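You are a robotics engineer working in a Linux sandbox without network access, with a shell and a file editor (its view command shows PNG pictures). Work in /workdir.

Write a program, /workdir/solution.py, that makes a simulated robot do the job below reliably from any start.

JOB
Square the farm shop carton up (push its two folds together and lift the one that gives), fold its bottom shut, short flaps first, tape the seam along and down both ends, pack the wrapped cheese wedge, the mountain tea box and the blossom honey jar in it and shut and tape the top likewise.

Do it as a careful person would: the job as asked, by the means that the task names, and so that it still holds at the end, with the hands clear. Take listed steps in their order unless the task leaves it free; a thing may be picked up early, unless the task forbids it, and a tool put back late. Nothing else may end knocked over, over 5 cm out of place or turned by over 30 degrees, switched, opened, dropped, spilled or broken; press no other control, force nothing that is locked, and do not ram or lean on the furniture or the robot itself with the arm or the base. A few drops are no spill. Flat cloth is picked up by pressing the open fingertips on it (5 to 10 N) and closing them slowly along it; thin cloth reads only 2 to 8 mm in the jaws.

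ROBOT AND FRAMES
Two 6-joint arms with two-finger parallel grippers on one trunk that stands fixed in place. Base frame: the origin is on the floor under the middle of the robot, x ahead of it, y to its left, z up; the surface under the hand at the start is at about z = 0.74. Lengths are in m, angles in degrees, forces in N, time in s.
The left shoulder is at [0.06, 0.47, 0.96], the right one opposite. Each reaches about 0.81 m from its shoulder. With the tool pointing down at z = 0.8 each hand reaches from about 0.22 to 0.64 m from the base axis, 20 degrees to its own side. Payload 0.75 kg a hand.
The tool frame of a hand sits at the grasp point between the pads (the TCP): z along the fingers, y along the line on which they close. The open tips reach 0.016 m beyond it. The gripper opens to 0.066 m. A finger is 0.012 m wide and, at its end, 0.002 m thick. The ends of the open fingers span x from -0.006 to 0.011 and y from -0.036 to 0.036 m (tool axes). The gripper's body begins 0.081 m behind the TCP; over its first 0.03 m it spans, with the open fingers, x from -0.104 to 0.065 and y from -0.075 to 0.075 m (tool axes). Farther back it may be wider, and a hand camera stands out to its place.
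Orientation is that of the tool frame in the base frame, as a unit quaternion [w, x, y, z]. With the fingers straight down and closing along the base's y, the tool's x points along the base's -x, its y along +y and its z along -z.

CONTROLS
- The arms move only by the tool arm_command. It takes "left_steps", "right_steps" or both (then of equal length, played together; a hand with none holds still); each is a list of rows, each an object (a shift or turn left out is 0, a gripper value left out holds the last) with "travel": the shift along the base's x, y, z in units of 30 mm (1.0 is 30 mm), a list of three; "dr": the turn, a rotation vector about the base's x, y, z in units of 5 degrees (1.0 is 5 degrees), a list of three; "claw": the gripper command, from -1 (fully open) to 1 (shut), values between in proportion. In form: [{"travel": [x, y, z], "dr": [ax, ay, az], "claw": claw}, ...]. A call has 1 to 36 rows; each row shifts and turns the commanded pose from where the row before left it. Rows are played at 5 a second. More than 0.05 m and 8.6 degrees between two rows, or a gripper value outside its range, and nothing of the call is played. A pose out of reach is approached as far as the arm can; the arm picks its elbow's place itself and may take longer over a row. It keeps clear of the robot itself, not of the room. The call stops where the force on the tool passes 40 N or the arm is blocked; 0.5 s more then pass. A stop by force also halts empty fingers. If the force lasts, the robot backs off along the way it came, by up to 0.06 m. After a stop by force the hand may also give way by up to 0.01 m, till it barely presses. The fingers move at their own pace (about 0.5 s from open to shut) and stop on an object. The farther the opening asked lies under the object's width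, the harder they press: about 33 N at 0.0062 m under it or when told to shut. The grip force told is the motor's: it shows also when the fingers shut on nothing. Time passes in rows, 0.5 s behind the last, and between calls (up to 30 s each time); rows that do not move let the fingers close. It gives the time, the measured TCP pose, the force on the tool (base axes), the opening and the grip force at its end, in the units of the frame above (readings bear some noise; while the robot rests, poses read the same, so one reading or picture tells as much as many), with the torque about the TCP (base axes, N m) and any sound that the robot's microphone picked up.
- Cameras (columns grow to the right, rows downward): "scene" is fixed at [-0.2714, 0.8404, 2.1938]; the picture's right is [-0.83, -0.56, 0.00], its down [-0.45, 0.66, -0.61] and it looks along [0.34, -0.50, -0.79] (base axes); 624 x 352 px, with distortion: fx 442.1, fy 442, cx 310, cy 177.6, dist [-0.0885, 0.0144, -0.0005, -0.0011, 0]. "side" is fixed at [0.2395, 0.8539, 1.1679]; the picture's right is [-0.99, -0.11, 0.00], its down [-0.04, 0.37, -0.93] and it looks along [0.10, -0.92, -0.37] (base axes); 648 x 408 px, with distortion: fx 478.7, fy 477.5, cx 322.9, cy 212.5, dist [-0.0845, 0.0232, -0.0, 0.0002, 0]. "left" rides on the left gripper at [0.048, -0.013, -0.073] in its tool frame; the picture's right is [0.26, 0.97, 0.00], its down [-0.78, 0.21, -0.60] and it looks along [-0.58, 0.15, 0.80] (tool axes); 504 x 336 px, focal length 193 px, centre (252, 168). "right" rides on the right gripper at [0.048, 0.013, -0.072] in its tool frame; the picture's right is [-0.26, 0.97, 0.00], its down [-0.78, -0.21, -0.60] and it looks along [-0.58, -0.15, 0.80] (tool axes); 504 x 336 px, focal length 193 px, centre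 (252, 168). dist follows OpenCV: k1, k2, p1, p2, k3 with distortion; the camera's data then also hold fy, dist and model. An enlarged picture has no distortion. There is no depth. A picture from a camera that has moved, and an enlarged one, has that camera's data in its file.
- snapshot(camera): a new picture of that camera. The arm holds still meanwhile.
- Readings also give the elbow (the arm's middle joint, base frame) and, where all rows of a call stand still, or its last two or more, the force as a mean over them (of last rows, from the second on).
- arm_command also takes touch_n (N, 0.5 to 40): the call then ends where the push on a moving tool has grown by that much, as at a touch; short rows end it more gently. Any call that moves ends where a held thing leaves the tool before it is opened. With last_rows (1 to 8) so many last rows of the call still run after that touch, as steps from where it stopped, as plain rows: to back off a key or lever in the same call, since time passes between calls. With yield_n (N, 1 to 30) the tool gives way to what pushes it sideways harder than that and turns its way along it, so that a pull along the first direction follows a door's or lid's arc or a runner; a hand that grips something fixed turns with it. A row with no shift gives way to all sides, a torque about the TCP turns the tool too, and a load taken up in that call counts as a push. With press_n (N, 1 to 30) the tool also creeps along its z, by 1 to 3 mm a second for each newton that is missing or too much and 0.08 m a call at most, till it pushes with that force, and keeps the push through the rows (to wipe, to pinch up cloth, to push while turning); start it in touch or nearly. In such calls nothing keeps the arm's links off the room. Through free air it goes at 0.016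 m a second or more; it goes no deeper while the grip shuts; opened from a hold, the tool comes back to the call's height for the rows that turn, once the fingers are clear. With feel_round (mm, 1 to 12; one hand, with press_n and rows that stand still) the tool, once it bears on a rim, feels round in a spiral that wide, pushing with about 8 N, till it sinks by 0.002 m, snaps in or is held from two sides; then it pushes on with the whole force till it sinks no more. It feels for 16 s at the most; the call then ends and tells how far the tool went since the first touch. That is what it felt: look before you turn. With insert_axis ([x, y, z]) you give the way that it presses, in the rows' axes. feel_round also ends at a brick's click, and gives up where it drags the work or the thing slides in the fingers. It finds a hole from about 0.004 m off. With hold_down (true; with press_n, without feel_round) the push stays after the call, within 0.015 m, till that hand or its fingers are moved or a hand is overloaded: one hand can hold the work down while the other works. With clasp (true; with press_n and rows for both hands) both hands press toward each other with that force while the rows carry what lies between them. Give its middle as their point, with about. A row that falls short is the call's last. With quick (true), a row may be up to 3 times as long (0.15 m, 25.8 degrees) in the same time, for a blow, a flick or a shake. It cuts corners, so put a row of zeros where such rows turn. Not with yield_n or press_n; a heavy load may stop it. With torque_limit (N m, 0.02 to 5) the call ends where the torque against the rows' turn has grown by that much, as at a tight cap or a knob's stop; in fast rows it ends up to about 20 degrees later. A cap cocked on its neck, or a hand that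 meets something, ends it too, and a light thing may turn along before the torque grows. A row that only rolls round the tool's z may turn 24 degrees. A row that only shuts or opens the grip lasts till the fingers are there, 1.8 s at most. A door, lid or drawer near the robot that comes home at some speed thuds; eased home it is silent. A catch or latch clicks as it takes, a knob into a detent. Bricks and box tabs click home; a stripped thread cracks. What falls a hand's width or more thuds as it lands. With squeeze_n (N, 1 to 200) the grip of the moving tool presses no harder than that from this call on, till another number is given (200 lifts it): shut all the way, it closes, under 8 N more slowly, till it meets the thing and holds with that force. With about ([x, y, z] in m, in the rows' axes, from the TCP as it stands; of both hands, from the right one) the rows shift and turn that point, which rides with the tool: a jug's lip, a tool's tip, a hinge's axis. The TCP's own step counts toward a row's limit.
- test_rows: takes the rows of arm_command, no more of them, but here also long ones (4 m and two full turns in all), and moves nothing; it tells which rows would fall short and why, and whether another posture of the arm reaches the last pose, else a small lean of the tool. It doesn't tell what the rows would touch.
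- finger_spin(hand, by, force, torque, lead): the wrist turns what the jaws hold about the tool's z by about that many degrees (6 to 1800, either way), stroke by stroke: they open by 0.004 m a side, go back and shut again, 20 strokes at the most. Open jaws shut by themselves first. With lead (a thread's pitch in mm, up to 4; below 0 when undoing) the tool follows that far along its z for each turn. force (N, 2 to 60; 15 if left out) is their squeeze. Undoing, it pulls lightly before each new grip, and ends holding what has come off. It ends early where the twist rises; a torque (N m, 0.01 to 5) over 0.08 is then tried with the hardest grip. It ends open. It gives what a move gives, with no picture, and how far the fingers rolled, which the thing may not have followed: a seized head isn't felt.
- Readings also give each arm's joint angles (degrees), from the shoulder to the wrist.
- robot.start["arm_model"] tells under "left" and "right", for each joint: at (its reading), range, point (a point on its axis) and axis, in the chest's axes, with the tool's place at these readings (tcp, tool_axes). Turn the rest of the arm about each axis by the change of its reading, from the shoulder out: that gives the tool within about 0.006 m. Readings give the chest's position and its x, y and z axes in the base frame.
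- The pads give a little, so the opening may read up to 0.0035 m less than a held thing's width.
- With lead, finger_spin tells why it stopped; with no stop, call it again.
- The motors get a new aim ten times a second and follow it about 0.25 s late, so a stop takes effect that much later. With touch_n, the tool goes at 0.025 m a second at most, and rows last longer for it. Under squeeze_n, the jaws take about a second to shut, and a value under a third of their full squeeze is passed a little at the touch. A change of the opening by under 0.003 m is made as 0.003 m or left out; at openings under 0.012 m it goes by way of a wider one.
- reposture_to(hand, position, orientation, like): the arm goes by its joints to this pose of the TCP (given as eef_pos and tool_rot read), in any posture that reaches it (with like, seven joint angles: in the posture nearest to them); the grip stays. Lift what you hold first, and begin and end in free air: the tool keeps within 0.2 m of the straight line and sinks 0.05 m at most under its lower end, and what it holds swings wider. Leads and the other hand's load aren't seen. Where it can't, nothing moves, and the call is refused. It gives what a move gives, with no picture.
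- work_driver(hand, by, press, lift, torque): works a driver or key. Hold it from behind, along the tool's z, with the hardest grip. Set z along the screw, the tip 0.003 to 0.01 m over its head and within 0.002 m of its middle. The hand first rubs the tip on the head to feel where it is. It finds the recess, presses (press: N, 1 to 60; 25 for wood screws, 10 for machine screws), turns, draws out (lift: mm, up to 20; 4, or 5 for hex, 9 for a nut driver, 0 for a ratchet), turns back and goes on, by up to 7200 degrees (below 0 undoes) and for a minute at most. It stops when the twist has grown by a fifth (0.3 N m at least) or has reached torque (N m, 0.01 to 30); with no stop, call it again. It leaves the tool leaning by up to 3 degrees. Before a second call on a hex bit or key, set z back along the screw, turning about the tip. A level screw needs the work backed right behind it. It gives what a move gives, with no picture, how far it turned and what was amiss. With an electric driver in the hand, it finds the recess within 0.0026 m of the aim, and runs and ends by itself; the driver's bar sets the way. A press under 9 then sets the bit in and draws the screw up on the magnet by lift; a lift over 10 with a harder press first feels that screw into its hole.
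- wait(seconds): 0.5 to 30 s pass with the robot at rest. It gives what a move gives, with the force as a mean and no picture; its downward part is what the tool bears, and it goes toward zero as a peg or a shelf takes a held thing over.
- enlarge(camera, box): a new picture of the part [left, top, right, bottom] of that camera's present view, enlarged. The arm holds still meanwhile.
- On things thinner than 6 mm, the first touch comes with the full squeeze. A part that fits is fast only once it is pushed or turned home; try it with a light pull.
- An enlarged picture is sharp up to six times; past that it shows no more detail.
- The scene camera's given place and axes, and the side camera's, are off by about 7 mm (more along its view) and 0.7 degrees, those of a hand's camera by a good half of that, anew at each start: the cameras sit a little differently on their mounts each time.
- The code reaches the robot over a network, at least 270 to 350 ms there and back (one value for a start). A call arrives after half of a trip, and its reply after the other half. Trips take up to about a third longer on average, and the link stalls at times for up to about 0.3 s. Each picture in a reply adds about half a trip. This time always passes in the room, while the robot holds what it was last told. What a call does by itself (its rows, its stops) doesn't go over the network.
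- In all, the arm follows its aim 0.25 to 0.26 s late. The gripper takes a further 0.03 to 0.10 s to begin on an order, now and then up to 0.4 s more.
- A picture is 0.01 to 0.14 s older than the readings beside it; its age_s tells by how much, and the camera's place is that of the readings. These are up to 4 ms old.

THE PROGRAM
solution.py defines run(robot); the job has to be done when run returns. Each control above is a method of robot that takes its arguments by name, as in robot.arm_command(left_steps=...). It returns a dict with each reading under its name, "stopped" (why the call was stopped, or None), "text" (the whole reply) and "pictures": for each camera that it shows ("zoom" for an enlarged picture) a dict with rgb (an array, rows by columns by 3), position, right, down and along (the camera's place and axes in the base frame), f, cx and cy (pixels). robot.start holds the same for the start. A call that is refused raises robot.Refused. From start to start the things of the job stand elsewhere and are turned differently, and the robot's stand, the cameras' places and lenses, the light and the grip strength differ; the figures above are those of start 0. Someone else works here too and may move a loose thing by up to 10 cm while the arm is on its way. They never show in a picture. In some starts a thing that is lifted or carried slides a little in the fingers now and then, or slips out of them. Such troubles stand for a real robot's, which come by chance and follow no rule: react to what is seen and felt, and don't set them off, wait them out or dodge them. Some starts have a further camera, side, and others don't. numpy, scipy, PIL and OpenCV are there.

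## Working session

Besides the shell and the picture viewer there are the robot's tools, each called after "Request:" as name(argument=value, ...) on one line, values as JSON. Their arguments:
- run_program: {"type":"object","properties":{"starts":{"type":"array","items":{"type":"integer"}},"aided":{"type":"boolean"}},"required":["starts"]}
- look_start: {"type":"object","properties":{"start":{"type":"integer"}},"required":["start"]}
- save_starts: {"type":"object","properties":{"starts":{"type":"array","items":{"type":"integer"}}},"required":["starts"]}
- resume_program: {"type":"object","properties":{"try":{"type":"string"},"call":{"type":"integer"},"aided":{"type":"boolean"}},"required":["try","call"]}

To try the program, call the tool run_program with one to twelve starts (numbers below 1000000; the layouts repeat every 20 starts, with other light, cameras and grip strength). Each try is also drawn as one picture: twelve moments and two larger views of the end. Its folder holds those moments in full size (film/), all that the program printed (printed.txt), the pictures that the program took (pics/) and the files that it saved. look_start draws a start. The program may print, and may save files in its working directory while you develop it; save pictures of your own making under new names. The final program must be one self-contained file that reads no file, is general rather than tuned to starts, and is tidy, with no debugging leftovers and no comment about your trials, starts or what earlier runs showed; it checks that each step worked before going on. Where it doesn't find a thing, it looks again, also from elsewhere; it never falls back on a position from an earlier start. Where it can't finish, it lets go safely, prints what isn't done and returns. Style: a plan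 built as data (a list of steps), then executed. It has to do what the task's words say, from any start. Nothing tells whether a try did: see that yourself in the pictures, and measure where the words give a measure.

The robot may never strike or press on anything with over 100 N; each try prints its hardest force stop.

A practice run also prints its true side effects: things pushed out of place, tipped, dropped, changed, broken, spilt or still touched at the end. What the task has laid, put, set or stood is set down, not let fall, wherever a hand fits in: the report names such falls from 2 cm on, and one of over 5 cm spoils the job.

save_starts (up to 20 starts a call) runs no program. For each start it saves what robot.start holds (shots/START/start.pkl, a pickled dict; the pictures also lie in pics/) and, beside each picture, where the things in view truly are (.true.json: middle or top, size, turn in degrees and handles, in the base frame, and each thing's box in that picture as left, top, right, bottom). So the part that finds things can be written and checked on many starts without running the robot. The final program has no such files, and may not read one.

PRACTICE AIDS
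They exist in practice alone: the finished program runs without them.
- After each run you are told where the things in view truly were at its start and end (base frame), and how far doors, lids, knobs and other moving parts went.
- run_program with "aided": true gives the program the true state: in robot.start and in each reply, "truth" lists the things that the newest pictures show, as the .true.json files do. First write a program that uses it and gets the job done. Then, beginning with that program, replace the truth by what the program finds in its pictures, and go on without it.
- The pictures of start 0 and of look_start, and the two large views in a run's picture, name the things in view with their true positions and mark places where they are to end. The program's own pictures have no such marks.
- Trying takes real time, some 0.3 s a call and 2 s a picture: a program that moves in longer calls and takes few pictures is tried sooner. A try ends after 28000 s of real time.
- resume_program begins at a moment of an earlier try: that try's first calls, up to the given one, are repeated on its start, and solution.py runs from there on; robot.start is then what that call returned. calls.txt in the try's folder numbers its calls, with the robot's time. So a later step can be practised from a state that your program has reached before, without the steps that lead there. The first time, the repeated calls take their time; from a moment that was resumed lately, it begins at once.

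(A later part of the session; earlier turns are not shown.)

```bash
cd /workdir; cat src/c_vision.py
```

```text
# ---------------------------------------------------------------------------------------------
# Seeing: pictures, and fitting a thing's outline to them
# ---------------------------------------------------------------------------------------------

COLOURS = {     # ranges of hue (degrees) and saturation
    "card": ((24, 39), (0.23, 0.58)),
    "yellow": ((38.5, 70), (0.2, 0.64)),
    "gold": ((33.5, 58), (0.55, 1)),
    "green": ((85, 175), (0.13, 1)),
    "red": ((-15, 14), (0.42, 1)),
    "tape": ((17, 37), (0.57, 1))}
PLATFORM = block([-0.2, 0.19], [-0.66, 0.66], [0.79, 0.835])


class View:
    """A picture from a hand camera, with its colours made neutral and the robot masked out."""

    def __init__(self, arm, picture):
        self.arm, self.joints, self.tool = arm, arm.joints, arm.pose
        self.on_hand = mounting(arm, picture)
        self.focal, self.centre = picture["f"], vec(picture["cx"], picture["cy"]) - 0.5
        rgb = cv2.GaussianBlur(picture["rgb"].astype(np.float32), (0, 0), 0.6) + 1
        tints = (rgb / rgb.mean(2, keepdims=True))[(rgb.min(2) > 50) & (rgb.max(2) < 235)][::7]
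        cast = np.ones(3)
        for within in (0.2, 0.1, 0.05):
            cast = np.median(np.r_[[cast], tints[np.abs(tints - cast).max(1) < within]], axis=0)
        rgb = (rgb / cast).astype(np.float32)
        hue, self.saturation, self.value = cv2.split(cv2.cvtColor(rgb, cv2.COLOR_RGB2HSV))
        self.hue, self.chroma = wrap(hue), rgb - rgb.mean(2, keepdims=True)
        finger = np.r_[block([-0.006, 0.011], [-0.003, 0.005], [0.018]),
                       block([-0.028, 0.028], [0.003, 0.029], [-0.045])] + Y * arm.opening / 2
        self.known = self.value > 35
        for solid in (self.tool.place(finger), self.tool.place(finger * (1, -1, 1)), PLATFORM):
            self.known &= ~self.cover([solid])
        self.maps = {}

    def camera(self, errors=None):
        """The camera's true pose, by the arm's known errors or by trial ones."""
        errors = self.arm.errors if errors is None else errors
        tool = true_pose(self.arm.side, self.joints, errors)
        return Pose(tool.place(self.on_hand.p + errors[CAMERA_SHIFT]),
                    tool.R @ turn(errors[CAMERA_TURN]) @ self.on_hand.R)

    def project(self, points, camera=None):
        camera = camera or self.camera()
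        local = (points - camera.p) @ camera.R
        return self.centre + self.focal * local[..., :2] / np.maximum(local[..., 2:], 0.005)

    def on_level(self, pixel, height):
        """The point at a given height that a pixel shows."""
        camera = self.camera()
        ray = camera.R @ np.r_[(pixel - self.centre) / self.focal, 1]
        return camera.p + ray * (height - camera.p[2]) / min(ray[2], -0.01)

    def cover(self, solids, camera=None):
        """The pixels that convex solids cover."""
        camera = camera or self.camera()
        mask = np.zeros(self.value.shape, np.uint8)
        for corners in solids:
            depth = (corners - camera.p) @ camera.R[:, 2] - 0.005
            cuts = [a + (b - a) * da / (da - db) for a, da in zip(corners[depth > 0], depth[depth > 0])
                    for b, db in zip(corners[depth <= 0], depth[depth <= 0])]
            if depth.max() > 0:
                pixels = self.project(np.array([*corners[depth > 0], *cuts]), camera)
                cv2.fillConvexPoly(mask, cv2.convexHull(np.int32(pixels * 4)), 1, shift=2)
        return mask > 0

    def evidence(self, colour):
        """For each pixel 1 where it has the colour, -1 where it has not and 0 where it is hidden."""
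        if colour not in self.maps:
            hues, saturations = COLOURS[colour]
            mask = ((hues[0] < self.hue) & (self.hue < hues[1])
                    & (saturations[0] < self.saturation) & (self.saturation <= saturations[1]))
            mask = cv2.medianBlur(mask.astype(np.uint8), 3) > 0
            self.maps[colour] = np.where(mask, 1, -1 * (self.value > 65)).astype(np.float32) * self.known
        return self.maps[colour]


def sample(image, pixels):
    return map_coordinates(image, [pixels[..., 1], pixels[..., 0]], order=1)


def outline(view, parts, camera):
    """Points on the outline of convex parts: the two corners that each lies between, its share of
    the way from one to the other, its outward normal in the picture and its part's colour."""
    rows, first = [], 0
    covers = {colour: view.cover([c for other, c in parts if other == colour], camera).astype(np.float32)
              for colour in {colour for colour, _ in parts}}
    for colour, corners in parts:
        pixels = view.project(corners, camera)
        hull = cv2.convexHull(pixels.astype(np.float32), returnPoints=False)[:, 0]
        ahead = (corners - camera.p) @ camera.R[:, 2] > 0.01
        for a, b in zip(hull, np.roll(hull, -1)):
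            side = pixels[b] - pixels[a]
            count = min(int(norm(side) / 6 + 0.7), 60) * (ahead[a] and ahead[b])
            rows += [(first + a, first + b, (k + 0.5) / count, side[1] / norm(side), -side[0] / norm(side),
                      list(COLOURS).index(colour)) for k in range(count)]
        first += len(corners)
    rows = np.array(rows).reshape(-1, 6)
    beyond = view.project(points_of(rows, parts), camera) + 3 * rows[:, 3:5]
    for colour, cover in covers.items():
        rows[(rows[:, 5] == list(COLOURS).index(colour)) & (sample(cover, beyond) > 0.5), 5] = -1
    return rows[rows[:, 5] >= 0]


def points_of(rows, parts):
    corners = np.concatenate([corners for _, corners in parts])
    a, b, share = corners[rows[:, 0].astype(int)], corners[rows[:, 1].astype(int)], rows[:, 2:3]
    return a + (b - a) * share


def match_edges(view, parts, camera, reach):
    """The outline's points that have an edge of their colour within reach (pixels), where those
    edges lie, and how many points are in plain sight."""
    rows = outline(view, parts, camera)
    pixels, normals = view.project(points_of(rows, parts), camera), rows[:, 3:5]
    steps = np.arange(-reach - 3, reach + 4)
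    lines = pixels[:, None] + steps[:, None] * normals[:, None]
    profile = np.zeros(lines.shape[:2])
    for k in np.unique(rows[:, 5]):
        profile[rows[:, 5] == k] = sample(view.evidence(list(COLOURS)[int(k)]), lines[rows[:, 5] == k])
    pairs = (profile[:, 1:] + profile[:, :-1]) / 2
    strength = np.minimum(pairs[:, :-5], -pairs[:, 5:])
    best = (np.minimum(strength, 0.7) - 0.2 * np.abs(steps[3:-3]) / reach).argmax(1)
    found = strength[np.arange(len(rows)), best] > 0.5
    near = steps[3:-3][best, None] + np.arange(-3.5, 3.6, 0.5)
    lines = pixels[:, None] + near[..., None] * normals[:, None]
    tones = np.stack([sample(view.chroma[..., k], lines) for k in range(3)], axis=2)
    change = np.linalg.norm(tones[:, 2:] - tones[:, :-2], axis=2)
    weight = np.maximum(change - 0.5 * change.max(1, keepdims=True, initial=0), 0) + 1e-9
    edges = pixels + normals * ((weight * near[:, 1:-1]).sum(1) / weight.sum(1))[:, None]
    in_sight = np.abs(profile[:, [reach, -reach - 1]]).min(1) > 0.9
    return rows[found], edges[found], int((in_sight | found).sum())


@dataclass
class Fit:
    values: np.ndarray
    matched: np.ndarray     # by view: points of the outline that lie on an edge
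    in_sight: np.ndarray    # by view: points of the outline that are not hidden

    @property
    def support(self):
        return self.matched.sum() / (self.in_sight.sum() + 10)


def fit_outline(views, shape, guess, spread, reaches=(14, 7, 3), cameras=None):
    """Adjusts the values of shape(values), a list of (colour, corners), till its outline lies on
    the views' edges. spread says how far each value is likely to be from its guess."""
    fixed = [view.camera() for view in views]
    cameras = cameras or (lambda _: fixed)
    guess, spread = np.asarray(guess, float), np.asarray(spread, float)

    def misses(scaled):
        values = guess + scaled * spread
        parts = shape(values)
        return [((view.project(points_of(rows, parts), camera) - edges) * rows[:, 3:5]).sum(1)
                for view, camera, (rows, edges, _) in zip(views, cameras(values), matches)]

    def costs(scaled):
        pixels = np.concatenate(misses(scaled))
        return np.r_[pixels / (1 + (pixels / slack) ** 2) ** 0.35, 2 * scaled]

    scaled = np.zeros(len(guess))
    for reach in reaches:
        values, slack = guess + scaled * spread, reach / 3
        parts = shape(values)
        matches = [match_edges(view, parts, camera, reach) for view, camera in zip(views, cameras(values))]
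        scaled = least_squares(costs, scaled, max_nfev=5).x
    return Fit(guess + scaled * spread, np.array([(np.abs(m) < 1.5).sum() for m in misses(scaled)]),
               np.array([count for _, _, count in matches]))


def overlap(views, parts):
    """How well the parts cover pixels of their colours, from -1 to 1."""
    score = area = 0
    for view in views:
        camera = view.camera()
        for colour in {colour for colour, _ in parts}:
            cover = view.cover([c for other, c in parts if other == colour], camera)
            score, area = score + view.evidence(colour)[cover].sum(), area + cover.sum()
    return score / (area + 100)


def blobs(view, colour, height):
    """Where over the table the larger patches of a colour lie, if they are at a given height."""
    _, _, stats, middles = cv2.connectedComponentsWithStats((view.evidence(colour) > 0).astype(np.uint8))
    order = [k for k in np.argsort(-stats[:, 4]) if k and stats[k, 4] > 60]
    spots = [view.on_level(middles[k], height) for k in order]
    return [spot[:2] for spot in spots if 0.15 < spot[0] < 0.8 and -0.9 < spot[1] < 0.55][:5]


# ---------------------------------------------------------------------------------------------
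# The things of the job
# ---------------------------------------------------------------------------------------------

LENGTH, WIDTH, FLAP, BOARD = 0.22, 0.15, 0.075, 0.003       # the carton's inner measures
LONG_HINGE, SHORT_HINGE = 0.051, 0.047                      # from its middle along its height
FLAT = 2.3                                                  # its corner's angle while it lies flat
LYING = np.array([Y, Z, X]).T


def carton_parts(frame, corner, upper=(0, 0, 0, 0), lower=0):
    """The carton's walls and flaps. The frame's x is along its length and z toward the upper flaps,
    whose angles are given in the order -y, +x, +y, -x; corner is the angle between its walls."""
    across = vec(-cos(corner), sin(corner), 0) * WIDTH / 2
    posts = [s * X * LENGTH / 2 + t * across for s, t in ((-1, -1), (1, -1), (1, 1), (-1, 1))]
    solids = []
    for k, angle in enumerate(upper):
        start, end = posts[k], posts[(k + 1) % 4]
        length, hinge = norm(end - start), (LONG_HINGE, SHORT_HINGE)[k % 2]
        wall = Pose(start, rz(heading(end - start)))
        solids.append(wall.place(block([0, length], [-BOARD, 0], [-hinge, hinge])))
        flap = block([BOARD, length - BOARD], [-BOARD / 2, BOARD / 2], [0, FLAP])
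        for end, fold in ((1, angle), (-1, lower)):
            solids.append(wall.place((flap @ rx(fold) + vec(0, -BOARD / 2, hinge)) * (1, 1, end)))
    return [("card", frame.place(solid)) for solid in solids]


def lying_frame(x, y, yaw, corner):
    return Pose(vec(x, y, TABLE + BOARD + sin(corner) * WIDTH / 2), rz(yaw) @ LYING)


def lying_carton(values):
    return carton_parts(lying_frame(*values), values[3])


def table_frame(place):
    return Pose(vec(place[0], place[1], TABLE), rz(place[2]))


@dataclass(eq=False)
class Thing:
    """A rigid thing on the table; its place is its x, y and yaw."""
    name: str
    parts: list                 # (colour, corners) in its own frame; it is spotted by the first
    turns: range                # the yaws from which it is fitted
    room: np.ndarray            # half its length, half its width, and its height
    grip: np.ndarray = None     # where the TCP holds it, in its own frame
    grip_turns: range = None    # the hand's yaws about it
    grip_width: float = None

    def shape(self, place):
        return self.posed(table_frame(place))

    def posed(self, frame):
        return [(colour, frame.place(corners)) for colour, corners in self.parts]

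    def footprint(self, place):
        return table_frame(place).place(block(np.linspace(-1, 1, 7), (-1, 0, 1), [0]) * self.room)

    def touches(self, place, points, margin):
        frame = table_frame(place)
        return bool((np.abs((points - frame.p) @ frame.R) < self.room + margin).all(1).any())


CHEESE = Thing("cheese wedge", [("yellow", np.r_[block([-0.0595], [-0.0265, 0.0265], [0, 0.038]),
                                                 block([0.0595], [-0.012, 0.012], [0, 0.038])])],
               range(0, 360, 20), vec(0.06, 0.026, 0.04), vec(-0.008, 0, 0.03), range(0, 360, 180), 0.04)
TEA = Thing("tea box", [("green", block([-0.0545, 0.0545], [-0.0255, 0.0255], [0, 0.039]))],
            range(0, 180, 20), vec(0.055, 0.026, 0.04), vec(0, 0, 0.03), range(0, 360, 180), 0.051)
JAR = Thing("honey jar", [("gold", drum(0, 0, 0.021, [0.043, 0.062]))],
            range(1), vec(0.026, 0.026, 0.062), vec(0, 0, 0.05), range(0, 360, 30), 0.043)
GUN = Thing("tape gun", [("tape", drum(0, 0, 0.0538, [0.004, 0.054])), ("red", drum(0, 0, 0.0364, [0.053, 0.054])),
                         ("red", block([-0.19, -0.064], [-0.038, -0.0158], [0.012, 0.046]))],
            range(0, 360, 15), vec(0.19, 0.075, 0.06), vec(-0.0817, -0.027, 0.019), range(180, 181), 0.023)
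FLAT_CARTON = Thing("flat carton", [(colour, corners - Z * TABLE) for colour, corners in lying_carton((0, 0, 0, FLAT))],
                    range(-60, 61, 15), vec(0.127, 0.187, 0.012))
GOODS = (CHEESE, TEA, JAR)
ROLLER = vec(0.1053, -0.0618, 0.029)    # the middle of the gun's roller, in the gun's frame
ROLLER_RADIUS = 0.012


def search(views, thing, least=0.55):
    """The place of a thing as the views show it, or None if its outline has too little support."""
    colour, corners = thing.parts[0]
    shifts = block(*[(-0.05, 0, 0.05) if thing is FLAT_CARTON else [0]] * 2, [0])
    starts = [np.r_[spot, yaw] + shift for view in views for spot in blobs(view, colour, TABLE + corners[:, 2].mean())
              for shift in shifts for yaw in thing.turns]
    scored = sorted(((overlap(views, thing.shape(start)), k) for k, start in enumerate(starts)), reverse=True)
    fits = [fit_outline(views, thing.shape, starts[k], (0.05, 0.05, 30), (20, 10, 5, 3))
            for score, k in scored[:5] if score > 0]
    fits = [fit for fit in fits if fit.support > least and overlap(views, thing.shape(fit.values)) > 0.2]
    return max(fits, key=lambda fit: fit.support).values if fits else None


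def calibrate(rig, views, guess):
    """Finds both arms' errors, and the flat carton's place, from views of that carton."""
    def errors(values, side):
        return values[3:].reshape(2, -1)[list(SIDES).index(side)]

    fit = fit_outline(views, FLAT_CARTON.shape,
                      np.r_[guess, 0 * ERROR_SPREAD, 0 * ERROR_SPREAD],
                      np.r_[0.05, 0.05, 10, ERROR_SPREAD, ERROR_SPREAD], (40, 25, 15, 8, 4, 3, 3),
                      lambda values: [view.camera(errors(values, view.arm.side)) for view in views])
    for side in SIDES:
        rig[side].errors = errors(fit.values, side)
    return fit


# ---------------------------------------------------------------------------------------------
# Choosing where to look from
# ---------------------------------------------------------------------------------------------

GAZE = ry(-16)                          # its z is the middle of what a hand camera sees past the fingers
PARK = {side: Pose(vec(0.3, 0.42 * s, 1.06), rz(-10 * s) @ DOWN, WIDE) for side, s in SIDES.items()}


def looking_at(arm, target, distance, toward, tilt, yaw):
    """The pose in which a hand's camera sees a target along a line that leans toward a heading."""
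    sight = leaning(toward, tilt, yaw)
    return tips_at(target - sight[:, 2] * distance, sight @ GAZE.T, arm.camera.p, opening=WIDE)


def viewpoints(arm, target, distances, floor):
    """All poses on a coarse grid from which a hand's camera has a clear view of a target."""
    poses = []
    for way in itertools.product(distances, range(0, 360, 30), (8, 25, 42), range(0, 360, 30)):
        pose = looking_at(arm, target, *way)
        points = pose.place(HAND_POINTS)
        if (points[:, 2].min() > floor and points[:, 0].max() < 0.56 and pose.place(arm.camera.p)[0] > 0.2
                and reachable(arm.side, pose)):
            poses.append(pose)
    return poses


def most_varied(arm, poses, count):
    """So many of the poses, starting with the nearest, that their joint angles differ most."""
    joints = np.array([inverse(arm.side, pose) for pose in poses])
    gaps = np.linalg.norm((joints[:, None] - joints) * (1.5, 1.5, 1.5, 1, 1, 0.5), axis=2)
    chosen = [int(np.abs(joints - arm.joints).max(1).argmin())]
    while len(chosen) < count:
        chosen.append(int(gaps[chosen].min(0).argmax()))
    tour = [chosen.pop(0)]
    while chosen:
        tour.append(chosen.pop(gaps[tour[-1], chosen].argmin()))
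    return [poses[k] for k in tour]
```

```bash
cd /workdir; cat src/z_dev.py; cat dry2.py
```

```text
# ======== development hook ========
import pickle, time, traceback
np.set_printoptions(precision=3, suppress=True, linewidth=200)
LOG = open('log.txt', 'w')
def say(*a): print(*a, file=LOG, flush=True)
class Spy:
    def __init__(s, rb, n):
        s.rb = rb; s.n = n; s.start = rb.start; s.Refused = rb.Refused; s.truth = {}; s.fresh = {}; s.last = rb.start; s.note(rb.start)
    def note(s, r):
        s.fresh = {t['name'].replace('farm shop carton ', ''): t for t in r.get('truth') or []}; s.truth.update(s.fresh)
    def __getattr__(s, k):
        def f(**kw):
            r = getattr(s.rb, k)(**kw); s.n += 1; s.last = r
            if k in ('snapshot', 'enlarge'): s.note(r)
            t = r.get('text', '').rpartition('chest axes')[2].partition(']]')[2].strip().replace('\n', ' ')
            if r.get('stopped') or (t and k == 'arm_command'): say('   c%d TEXT' % s.n, r.get('stopped'), t[:260])
            return r
        return f
SPY = None; VIEWS = []; TAG = ['']; VERBOSE = globals().get('VERBOSE', True)
_move = Rig.move
def _logged_move(self, *ways, **k):
    try: return _move(self, *ways, **k)
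    finally:
        if VERBOSE:
            for side in {s for w in ways for s in w}:
                a = self[side]; say(' c%d' % SPY.n, side[0], a.pose.p, 'e', (a.lag * 1000).round(1), turn_of(a.pose.R @ a.aim.R.T).round(1), 'F', np.round(SPY.last.get(side + '_wrist_force', 0)).astype(int), 'w', a.opening, 'q', a.joints.round().astype(int))
Rig.move = _logged_move
_look = Rig.look
def _logged_look(self, side):
    v = _look(self, side); pic = SPY.last['pictures'][side]; a = self[side]
    rec = dict(n=SPY.n, tag=TAG[0], side=side, pic={k: x for k, x in pic.items() if k != 'rgb'}, png=cv2.imencode('.png', pic['rgb'])[1].tobytes(), truth=SPY.fresh, camera=(a.camera.p, a.camera.R), errors=a.errors.copy(), joints=a.joints, opening=a.opening)
    with open('views.pkl', 'ab') as f: pickle.dump(rec, f)
    return v
Rig.look = _logged_look
"""kinematic dry run of solution.py: python3 dry2.py [start]"""
import sys,os,runpy,pickle,numpy as np,time
from scipy.spatial.transform import Rotation as Ro
from dev import load
st=int(sys.argv[1]) if len(sys.argv)>1 else 10
d,T=load(st); T.setdefault('red tape gun',{'name':'red tape gun','centre':[0.394,-0.536,0.769],'yaw':10.0,'tilt':0,'handles':[[0.305,-0.569,0.769]]}); os.makedirs('/tmp/dry',exist_ok=True); os.chdir('/tmp/dry'); G=runpy.run_path('/workdir/solution.py')
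if os.path.exists('views.pkl'): os.remove('views.pkl')
class Rb:
    Refused=ValueError
    def __init__(s):
        s.r=dict(d,truth=list(T.values()),stopped=None,text='',clock=0); s.start=dict(s.r)
        s.P={h:G['Pose'](np.array(d[h+'_eef_pos']),Ro.from_quat(np.roll(d[h+'_tool_rot'],-1)).as_matrix()) for h in('left','right')}
    def arm_command(s,**k):
        for h in('left','right'):
            for row in k.get(h+'_steps',[]):
                P=s.P[h]=G['Pose'](s.P[h].p+0.03*np.array(row.get('travel',[0,0,0])),G['turn'](5*np.array(row.get('dr',[0,0,0])))@s.P[h].R); q=G['inverse'](h,P); assert q is not None
                s.r[h+'_eef_pos']=P.p; s.r[h+'_tool_rot']=np.roll(Ro.from_matrix(P.R).as_quat(),1); s.r[h+'_joint angles']=np.insert(q*G['JOINT_SIGN'][h],2,0)
                if 'claw' in row: s.r[h+'_grip_width']=(1-row['claw'])*0.033
        s.r['clock']+=0.2*max(len(k.get(h+'_steps',[])) for h in('left','right'))+1
        return dict(s.r)
    def wait(s,**k): return dict(s.r)
    def snapshot(s,camera): return dict(s.r,pictures=d['pictures'])
t=time.time(); G['run'](Rb()); print('cpu',time.time()-t)
```

```bash
cd /workdir; cat x/lib.py; for f in e9 e10 e11 e13; do echo "#### $f"; cat x/$f.py; done
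```

```text
A=np.array
tip=lambda p,R,o=(0,0,0.016):(A(p)-R@A(o),R)
def dirv(az,tilt):
    a,t=np.radians(az),np.radians(tilt); return A([np.cos(a)*np.sin(t),np.sin(a)*np.sin(t),-np.cos(t)])
def carry(b,h,p,yaw,q,yaw2,z,zs=0.88):
    R=Rz(yaw)@DOWN; R2=Rz(yaw2)@DOWN
    b.go(**{h:[([*p,zs],R,0.066),([*p,z+0.04],R)]},hold=2); b.go(**{h:([*p,z],R)},v=0.012,hold=1); b.grip(h,0.0,squeeze_n=15); b.grip(h,0.0)
    b.go(**{h:[([*p,zs],R),([*q,zs],R2),([*q,z+0.02],R2)]}); b.go(**{h:([*q,z+0.001],R2)},v=0.008); b.grip(h,0.066,squeeze_n=200); b.go(**{h:([*q,zs],R2)})
def ang(b,n='right wall'): return b.T[n]['now']
def cpos(b): return A(b.T['farm shop carton']['centre'])
from scipy.optimize import least_squares
ROLLER=A([0.142,-0.052,0])
def gunpose(b,R0):
    g=b.T['red tape gun']; c=A(g['centre']); hv=A(g['handles'][0])-c
    def f(w):
        R=rv(w)@R0; a=np.radians(g['yaw'])
        return [*((R@[-0.0934,-0.017,0]-hv)/0.0007),(np.degrees(np.arccos(np.clip(R[2,2],-1,1)))-g['tilt'])/0.4,(R[0,0]*np.sin(a)-R[1,0]*np.cos(a))/0.008,*(w/50)]
    return c,rv(least_squares(f,np.zeros(3)).x)@R0
def inhand(b,h='right'):
    b.tr(b.rb.snapshot(camera=h)); p,R=b.pose(h)
    if not hasattr(b.rb.rb,'enlarge') or b.rb.rb.Refused is ValueError: b.mem['r']=b.mem['G']@(ROLLER-[-0.045,-0.0175,-0.01]); return
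    c,G=gunpose(b,R@b.mem['G']); b.mem['G']=R.T@G; b.mem['r']=R.T@(c+G@ROLLER-p)
    b.say('   gun c%d'%b.rb.n,'roller',c+G@ROLLER,'grip',G.T@(p-c),'rel',logR(b.mem['G']@b.mem['G0'].T).round(0),'M',b.r[h+'_moment'],'w',b.r[h+'_grip_width'],[k for k in b.T if 'tape' in k and 'gun' not in k])
    return c,G
def gunR(t,psi):
    t=unit(t); n=A([0,0,1.]); a=np.radians(psi); X=-(np.cos(a)*t+np.sin(a)*n); Z=np.cross(n,t); return np.c_[X,np.cross(Z,X),Z]
def gunat(b,p,t,psi):
    R=gunR(t,psi)@b.mem['G'].T; return A(p)-R@b.mem['r'],R
def cfit(b):
    T={}
    for cam in('scene','side','left','right'):
        r=b.rb.snapshot(camera=cam); b.tr(r); T.update({t['name'].replace('farm shop carton ',''):t for t in r.get('truth') or []})
        if sum(k.endswith(('flap','wall')) for k in T)>=7 and any(k.endswith('wall') for k in T): break
    if not T: return b.mem.get('dry')
    th=[180-t['now'] if k=='back wall' else t['now'] for k,t in T.items() if k.endswith('wall')][0]; a=np.radians(th)
    e=A([-np.cos(a),np.sin(a),0]); m=A([np.sin(a),np.cos(a),0]); Y=A([0,1,0]); X=A([1,0,0])
    W={'front':-.075*e-.0015*Y,'back':.075*e+.0015*Y,'left':.11*X+.0015*m,'right':-.11*X-.0015*m}; P=[];Q=[]
    for k,t in T.items():
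        w=k.split()
        if w[0] not in W: continue
        if w[1]=='wall': P.append(W[w[0]]); Q.append(t['centre'])
        else: P.append(W[w[0]]+A([0,0,(.051 if w[0] in('front','back') else .047)*(1 if w[1]=='top' else -1)])); Q.append(t['pivot'])
    P=A(P);Q=A(Q); R=Ro.align_vectors(Q-Q.mean(0),P-P.mean(0))[0].as_matrix(); c=Q.mean(0)-R@P.mean(0)
    b.say('  CARTON c%d'%b.rb.n,c,'X',R[:,0].round(2),'Z',R[:,2].round(2),'th',th,' '.join('%s=%.0f'%(''.join(w[0] for w in n.split()),t['now']) for n,t in sorted(T.items()) if n.endswith('flap') and abs(t['now'])>0.6))
    return c,R,th
def touchpt(R,n):
    d=float(R[:,0]@n); return A([0.0025+0.0055*np.clip(d/0.1,-1,1),0,0.016])
def clasp_pose(c,R,pt,a,half,cl,pref):
    n=-R@A(a,float); y=R@A(cl,float); z=unit(A(pref,float)-y*(y@pref)); Rt=frame(z,y=y)
    return tip(c+R@(A(pt)+A(a,float)*half),Rt,touchpt(Rt,n))
def wall(b,cams=('side','scene','right','left')):
    for cam in cams:
        r=b.rb.snapshot(camera=cam); b.tr(r); T={t['name'].replace('farm shop carton ',''):t for t in r.get('truth') or []}
        v=[180-t['now'] if k=='back wall' else t['now'] for k,t in T.items() if k.endswith('wall') and 'now' in t]
        if v: b.say('  wall c%d'%b.rb.n,v,T.get('farm shop carton',{}).get('centre'),T.get('farm shop carton',{}).get('tilt')); return v[0]
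    return 0
def clasp_both(c,R,half,tilt,off=(0,0,0)):
    out={}
    for h,s in(('left',1),('right',-1)):
        X,Y,Z=R.T; t=np.radians(tilt); z=-s*X*np.cos(t)+Z*np.sin(t); Rt=frame(z,y=np.cross(-s*X,-Z))
        out[h]=tip(c+s*X*half+R@A(off),Rt,touchpt(Rt,-s*X))
    return out
def both(b,L,**k): return b.go(left=[w['left'] for w in L],right=[w['right'] for w in L],**k)
def lean(az,tilt,yaw): 
    a=np.radians(az); return rv(tilt*A([np.sin(a),-np.cos(a),0]))@Rz(yaw)@DOWN
def cframe(c,R):
    u=R[:,0]*np.sign(R[0,0]); u=unit([u[0],u[1],0]); return np.c_[u,np.cross([0,0,1],u),[0,0,1]]
def long_way(c,F,zh):
    X,Y,Z=F.T; wl=0.04
    def at(beta,r,rr,tl,tr,dl=0,dr=0,ax=0,dz=0):
        s,k=np.sin(np.radians(beta)),np.cos(np.radians(beta)); o=A([c[0],c[1],zh+dz])
        RL=F@Rx(-tl)@Ry(-ax)@Rz(180)@DOWN; RR=F@Rx(tr)@Rz(90)@DOWN
        return {'left':tip(o+X*dl+Y*(0.075-r*s+0.003*k)+Z*(r*k+0.003*s),RL,(0.0025,-wl/2,0.016)),'right':tip(o+X*dr-Y*(0.075-rr*s+0.003*k)+Z*(rr*k+0.003*s),RR,(0.0025,0,0.016))}
    return at
def flaps(b,tag=''):
    T={}
    for cam in('side','scene','left','right'):
        r=b.rb.snapshot(camera=cam); b.tr(r); T.update({t['name'].replace('farm shop carton ',''):t for t in r.get('truth') or []})
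        if sum(k.endswith(b.mem.get('end','bottom')+' flap') for k in T)==4: break
    b.say('  flaps c%d'%b.rb.n,tag,' '.join('%s=%.1f'%(''.join(w[0] for w in n.split()),t['now']) for n,t in sorted(T.items()) if n.endswith(('flap','right wall')) and abs(t['now'])>0.6))
def dryrun(b): return b.rb.rb.Refused is ValueError
def takegun(b):
    b.go(right=([0.33,-0.5,0.95],DOWN,0.066)); b.tr(b.rb.snapshot(camera='right'))
    g=b.T['red tape gun']; G=Rz(g['yaw']); c=A(g['centre'])
    p=c+G@[-0.045,-0.0175,0]; p[2]=0.759; R=G@Rz(180)@DOWN
    b.go(right=[(p+[0,0,0.15],Rz(-90)@DOWN),(p+[0,0,0.1],R),(p+[0,0,0.04],R)],hold=2)
    b.go(right=(p,R),v=0.01,hold=1); b.grip('right',0.0,squeeze_n=200)
    b.mem['G']=b.mem['G0']=R.T@G; b.load['right']=(0.4,A([0.04,0,0.05]))
    b.go(right=[(p+[0,0,0.05],R),(p+[0.04,0,0.15],R),(p+[0.08,0,0.25],R)],v=0.015,hold=2,free='')
    if dryrun(b): b.mem['G']=Ry(-39)@b.mem['G0']
    inhand(b)
def tapes(b): b.say('   things',{k:(v.get('centre'),v.get('size')) for k,v in b.T.items() if 'tape' in k and 'gun' not in k})
def jline(b,h,*poses,step=5):
    q=b.aim[h]; out=[]
    for P in poses:
        q1=ik(h,A(P[0],float),P[1],q); n=int(np.ceil(np.abs(q1-q).max()/step))
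        out+=[fk(h,q+(q1-q)*k/n) for k in range(1,n+1)]; q=q1
    return out
#### e9
def run(robot):
    b=boot(robot,10); b.view('s',cams=('scene',)); c=cpos(b); x0=c[0]; yl=c[1]+0.11; yr=yl-0.37
    RL=frame(dirv(-90,24),x=[0,-1,0]); ol=(0.008,0,0.016)
    RR=frame(dirv(90,12),y=[0,1,0]); o=(0.0025,-0.033,0.016)
    b.go(right=tip([x0,yr-0.02,0.80],RR,o),left=tip([x0,yl+0.006,0.86],frame(dirv(-90,10),x=[-1,0,0]),ol))
    b.go(left=[tip([x0,yl+0.006,0.82],RL,ol),tip([x0,yl+0.006,0.76],RL,ol)],right=tip([x0,yr-0.01,0.76],RR,o),hold=1)
    b.go(left=tip([x0,yl+0.006,0.75],RL,ol),right=tip([x0,yr-0.01,0.748],RR,o),v=0.005,hold=1)
    b.go(left=tip([x0,yl+0.006,0.7405],RL,ol),right=tip([x0,yr-0.01,0.748],RR,o),v=0.005,free='r')
    for d in (0.016,0.022,0.03,0.04):
        b.go(right=tip([x0,yr+d,0.748],RR,o),v=0.006,hold=1,free='')
        b.go(right=tip([x0,yr+d,0.77],RR,o),v=0.005,hold=1,free=''); b.view('l%d'%(d*1000),cams=('right',))
        if ang(b)>4: break
        b.go(right=tip([x0,yr+d,0.748],RR,o),v=0.005,hold=1,free='')
    else: return
    yh=cpos(b)[1]-0.11
    def at(a):
        r=np.radians(a); dy=np.interp(a,[10,30,60,90,130],[d-0.008,0.008,0.004,-0.003,-0.012]); dz=np.interp(a,[10,45],[0,-0.012])
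        return tip([x0,yh-0.15*np.cos(r)+dy,0.743+0.15*np.sin(r)+dz],RR,o)
    for seg in ((20,30,40),(50,60),(70,80)): b.go(right=[at(a) for a in seg],v=0.01,free=''); b.state('')
    b.go(left=[tip([x0,yl+0.012,0.755],RL,ol),tip([x0,yl+0.14,0.82],RL,ol)],free=''); b.view('80',[x0,0,0.82],cams=('scene','side'))
    for seg in ((90,100),(110,120),(125,130)): b.go(right=[at(a) for a in seg],v=0.01,hold=1,free=''); b.state('')
    b.view('130',[x0,0,0.82],cams=('scene','side'))
    for seg in ((120,110),(100,90)): b.go(right=[at(a) for a in seg],v=0.01,hold=1,free=''); b.state('')
    p,R=at(90); b.go(right=(p+[0,-0.01,0.012],R),v=0.005,hold=2,free=''); b.state('')
    b.go(right=(p+[0,-0.04,0.06],R),v=0.005,hold=2,free=''); b.view('free',[x0,0,0.82],cams=('scene','side'))
    b.r=b.rb.wait(seconds=10); cfit(b)
#### e10
def run(robot):
    b=boot(robot,10); wall(b); x0=0.378; yl=0.105; d=0.04
    RL=frame(dirv(-90,24),x=[0,-1,0]); ol=(0.008,0,0.016)
    RR=frame(dirv(90,12),y=[0,1,0]); o=(0.0025,-0.033,0.016)
    yh=-0.004-0.11
    def at(a):
        r=np.radians(a); dy=np.interp(a,[10,30,60,90,130],[d-0.012,0.008,0.004,-0.003,-0.012]); dz=np.interp(a,[10,45],[0,-0.012])
        return tip([x0,yh-0.15*np.cos(r)+dy,0.743+0.15*np.sin(r)+dz],RR,o)
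    for seg in ((20,30,40),(50,60),(70,80)): b.go(right=[at(a) for a in seg],v=0.01,free=''); wall(b)
    b.view('80',[x0,0,0.82],cams=('scene','side'))
    b.go(left=[tip([x0,yl+0.012,0.755],RL,ol),tip([x0,yl+0.14,0.82],RL,ol)],free=''); wall(b)
    for seg in ((90,100),(110,120),(125,130)): b.go(right=[at(a) for a in seg],v=0.01,hold=1,free=''); wall(b)
    b.view('130',[x0,0,0.82],cams=('scene','side'))
    for seg in ((120,110),(100,90)): b.go(right=[at(a) for a in seg],v=0.01,hold=1,free=''); wall(b)
    p,R=at(90); b.go(right=(p+[0,-0.01,0.012],R),v=0.005,hold=2,free=''); wall(b)
    b.go(right=(p+[0,-0.04,0.06],R),v=0.005,hold=2,free=''); b.view('free',[x0,0,0.82],cams=('scene','side'))
    b.r=b.rb.wait(seconds=10); cfit(b)
#### e11
def run(robot):
    b=boot(robot,10); x0=0.378; Rn=np.c_[[0,1,0],[0,0,1.],[1,0,0]]; b.mem['dry']=(A([0.381,-0.04,0.818]),Rn,90)
    p,R=b.goal('right')
    b.go(right=(p+[0,0.008,-0.011],R),v=0.005,hold=2,free=''); wall(b)
    b.go(right=[(p+[0,-0.04,0.03],R),(p+[0,-0.08,0.06],R),(p+[0,-0.1,0.1],R)],v=0.008,hold=2,free=''); c,R,th=cfit(b)
    a=np.degrees(np.arctan2(R[1,2],R[0,2])); R0=Rz(a)@Rn; off=(0,0.016,-0.02)
    W=clasp_both(c,R0,0.113+0.05,0,off)
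    b.go(left=(W['left'][0]+[0,0.03,0.06],W['left'][1]),right=(W['right'][0]+[0,-0.05,0.12],W['right'][1]))
    both(b,[W,clasp_both(c,R0,0.113+0.012,0,off)],hold=2); both(b,[clasp_both(c,R0,0.113+0.005,0,off)],v=0.005,hold=1)
    half=0.113-0.009
    both(b,[clasp_both(c,R0,half,0,off)],v=0.004,hold=2,free=''); b.view('clasp',c,cams=('scene','side')); cfit(b)
    c1=A([0.39,-0.05,0.91])
    both(b,[clasp_both(c+[0,0,0.03],R0,half,0,off),clasp_both(c1,Rn,half,0,off)],v=0.015,free=''); cfit(b)
    both(b,[clasp_both(c1,Ry(k)@Rn,half,0,off) for k in range(10,91,10)],w=6,free=''); cfit(b); R1=Ry(90)@Rn; b.view('air',c1,cams=('scene','side'))
    c3=A([0.39,-0.05,0.8665])
    both(b,[clasp_both(c3,R1,half,0,off)],v=0.005,hold=2,free=''); cfit(b)
    both(b,[clasp_both(c3,R1,0.113+0.01,0,off)],v=0.005,free=''); both(b,[clasp_both(c3+[0,0,0.03],R1,0.113+0.06,10,off)],v=0.015)
    b.mem['dry']=(c3,R1,90); c,R,th=cfit(b); b.view('stood',c3,cams=('scene','side'))
    b.go(left=([0.33,0.2,1.03],DOWN),right=([0.33,-0.27,1.03],DOWN))
#### e13
def run(robot):
    b=boot(robot,10); b.mem['dry']=(A([0.393,-0.055,0.8665]),np.c_[[0.05,1,0],[1,-0.05,0.],[0,0,-1]],90); c,R,th=cfit(b); zh=0.9135
    X=unit([R[0,0],R[1,0],0]); a=np.degrees(np.arctan2(X[1],X[0]))
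    def at(u,z,t): return {h:tip([*(c+X*s*(0.113-u))[:2],zh+z],lean(a+(180 if s>0 else 0),t,a-90)) for h,s in(('left',1),('right',-1))}
    W=at(-0.04,0.08,30); b.go(left=(*W['left'],0.0),right=(*W['right'],0.0)); both(b,[at(-0.012,0.06,30)],hold=2)
    for u,z,t in((0.0,0.06,30),(0.012,0.058,30),(0.03,0.052,30),(0.05,0.025,25),(0.052,0.003,20),(0.048,-0.012,18),(0.043,-0.024,15)):
        both(b,[at(u,z,t)],v=0.006,hold=1,free=''); cfit(b)
    b.view('in',c+[0,0,0.04],cams=('scene','side'))
    both(b,[at(0.05,0.0,20)],v=0.008,free=''); cfit(b)
    both(b,[at(0.045,0.04,25),at(0.02,0.09,30)],v=0.01); cfit(b)
    b.r=b.rb.wait(seconds=10); cfit(b); b.view('short',c+[0,0,0.04],cams=('scene','side'))
```

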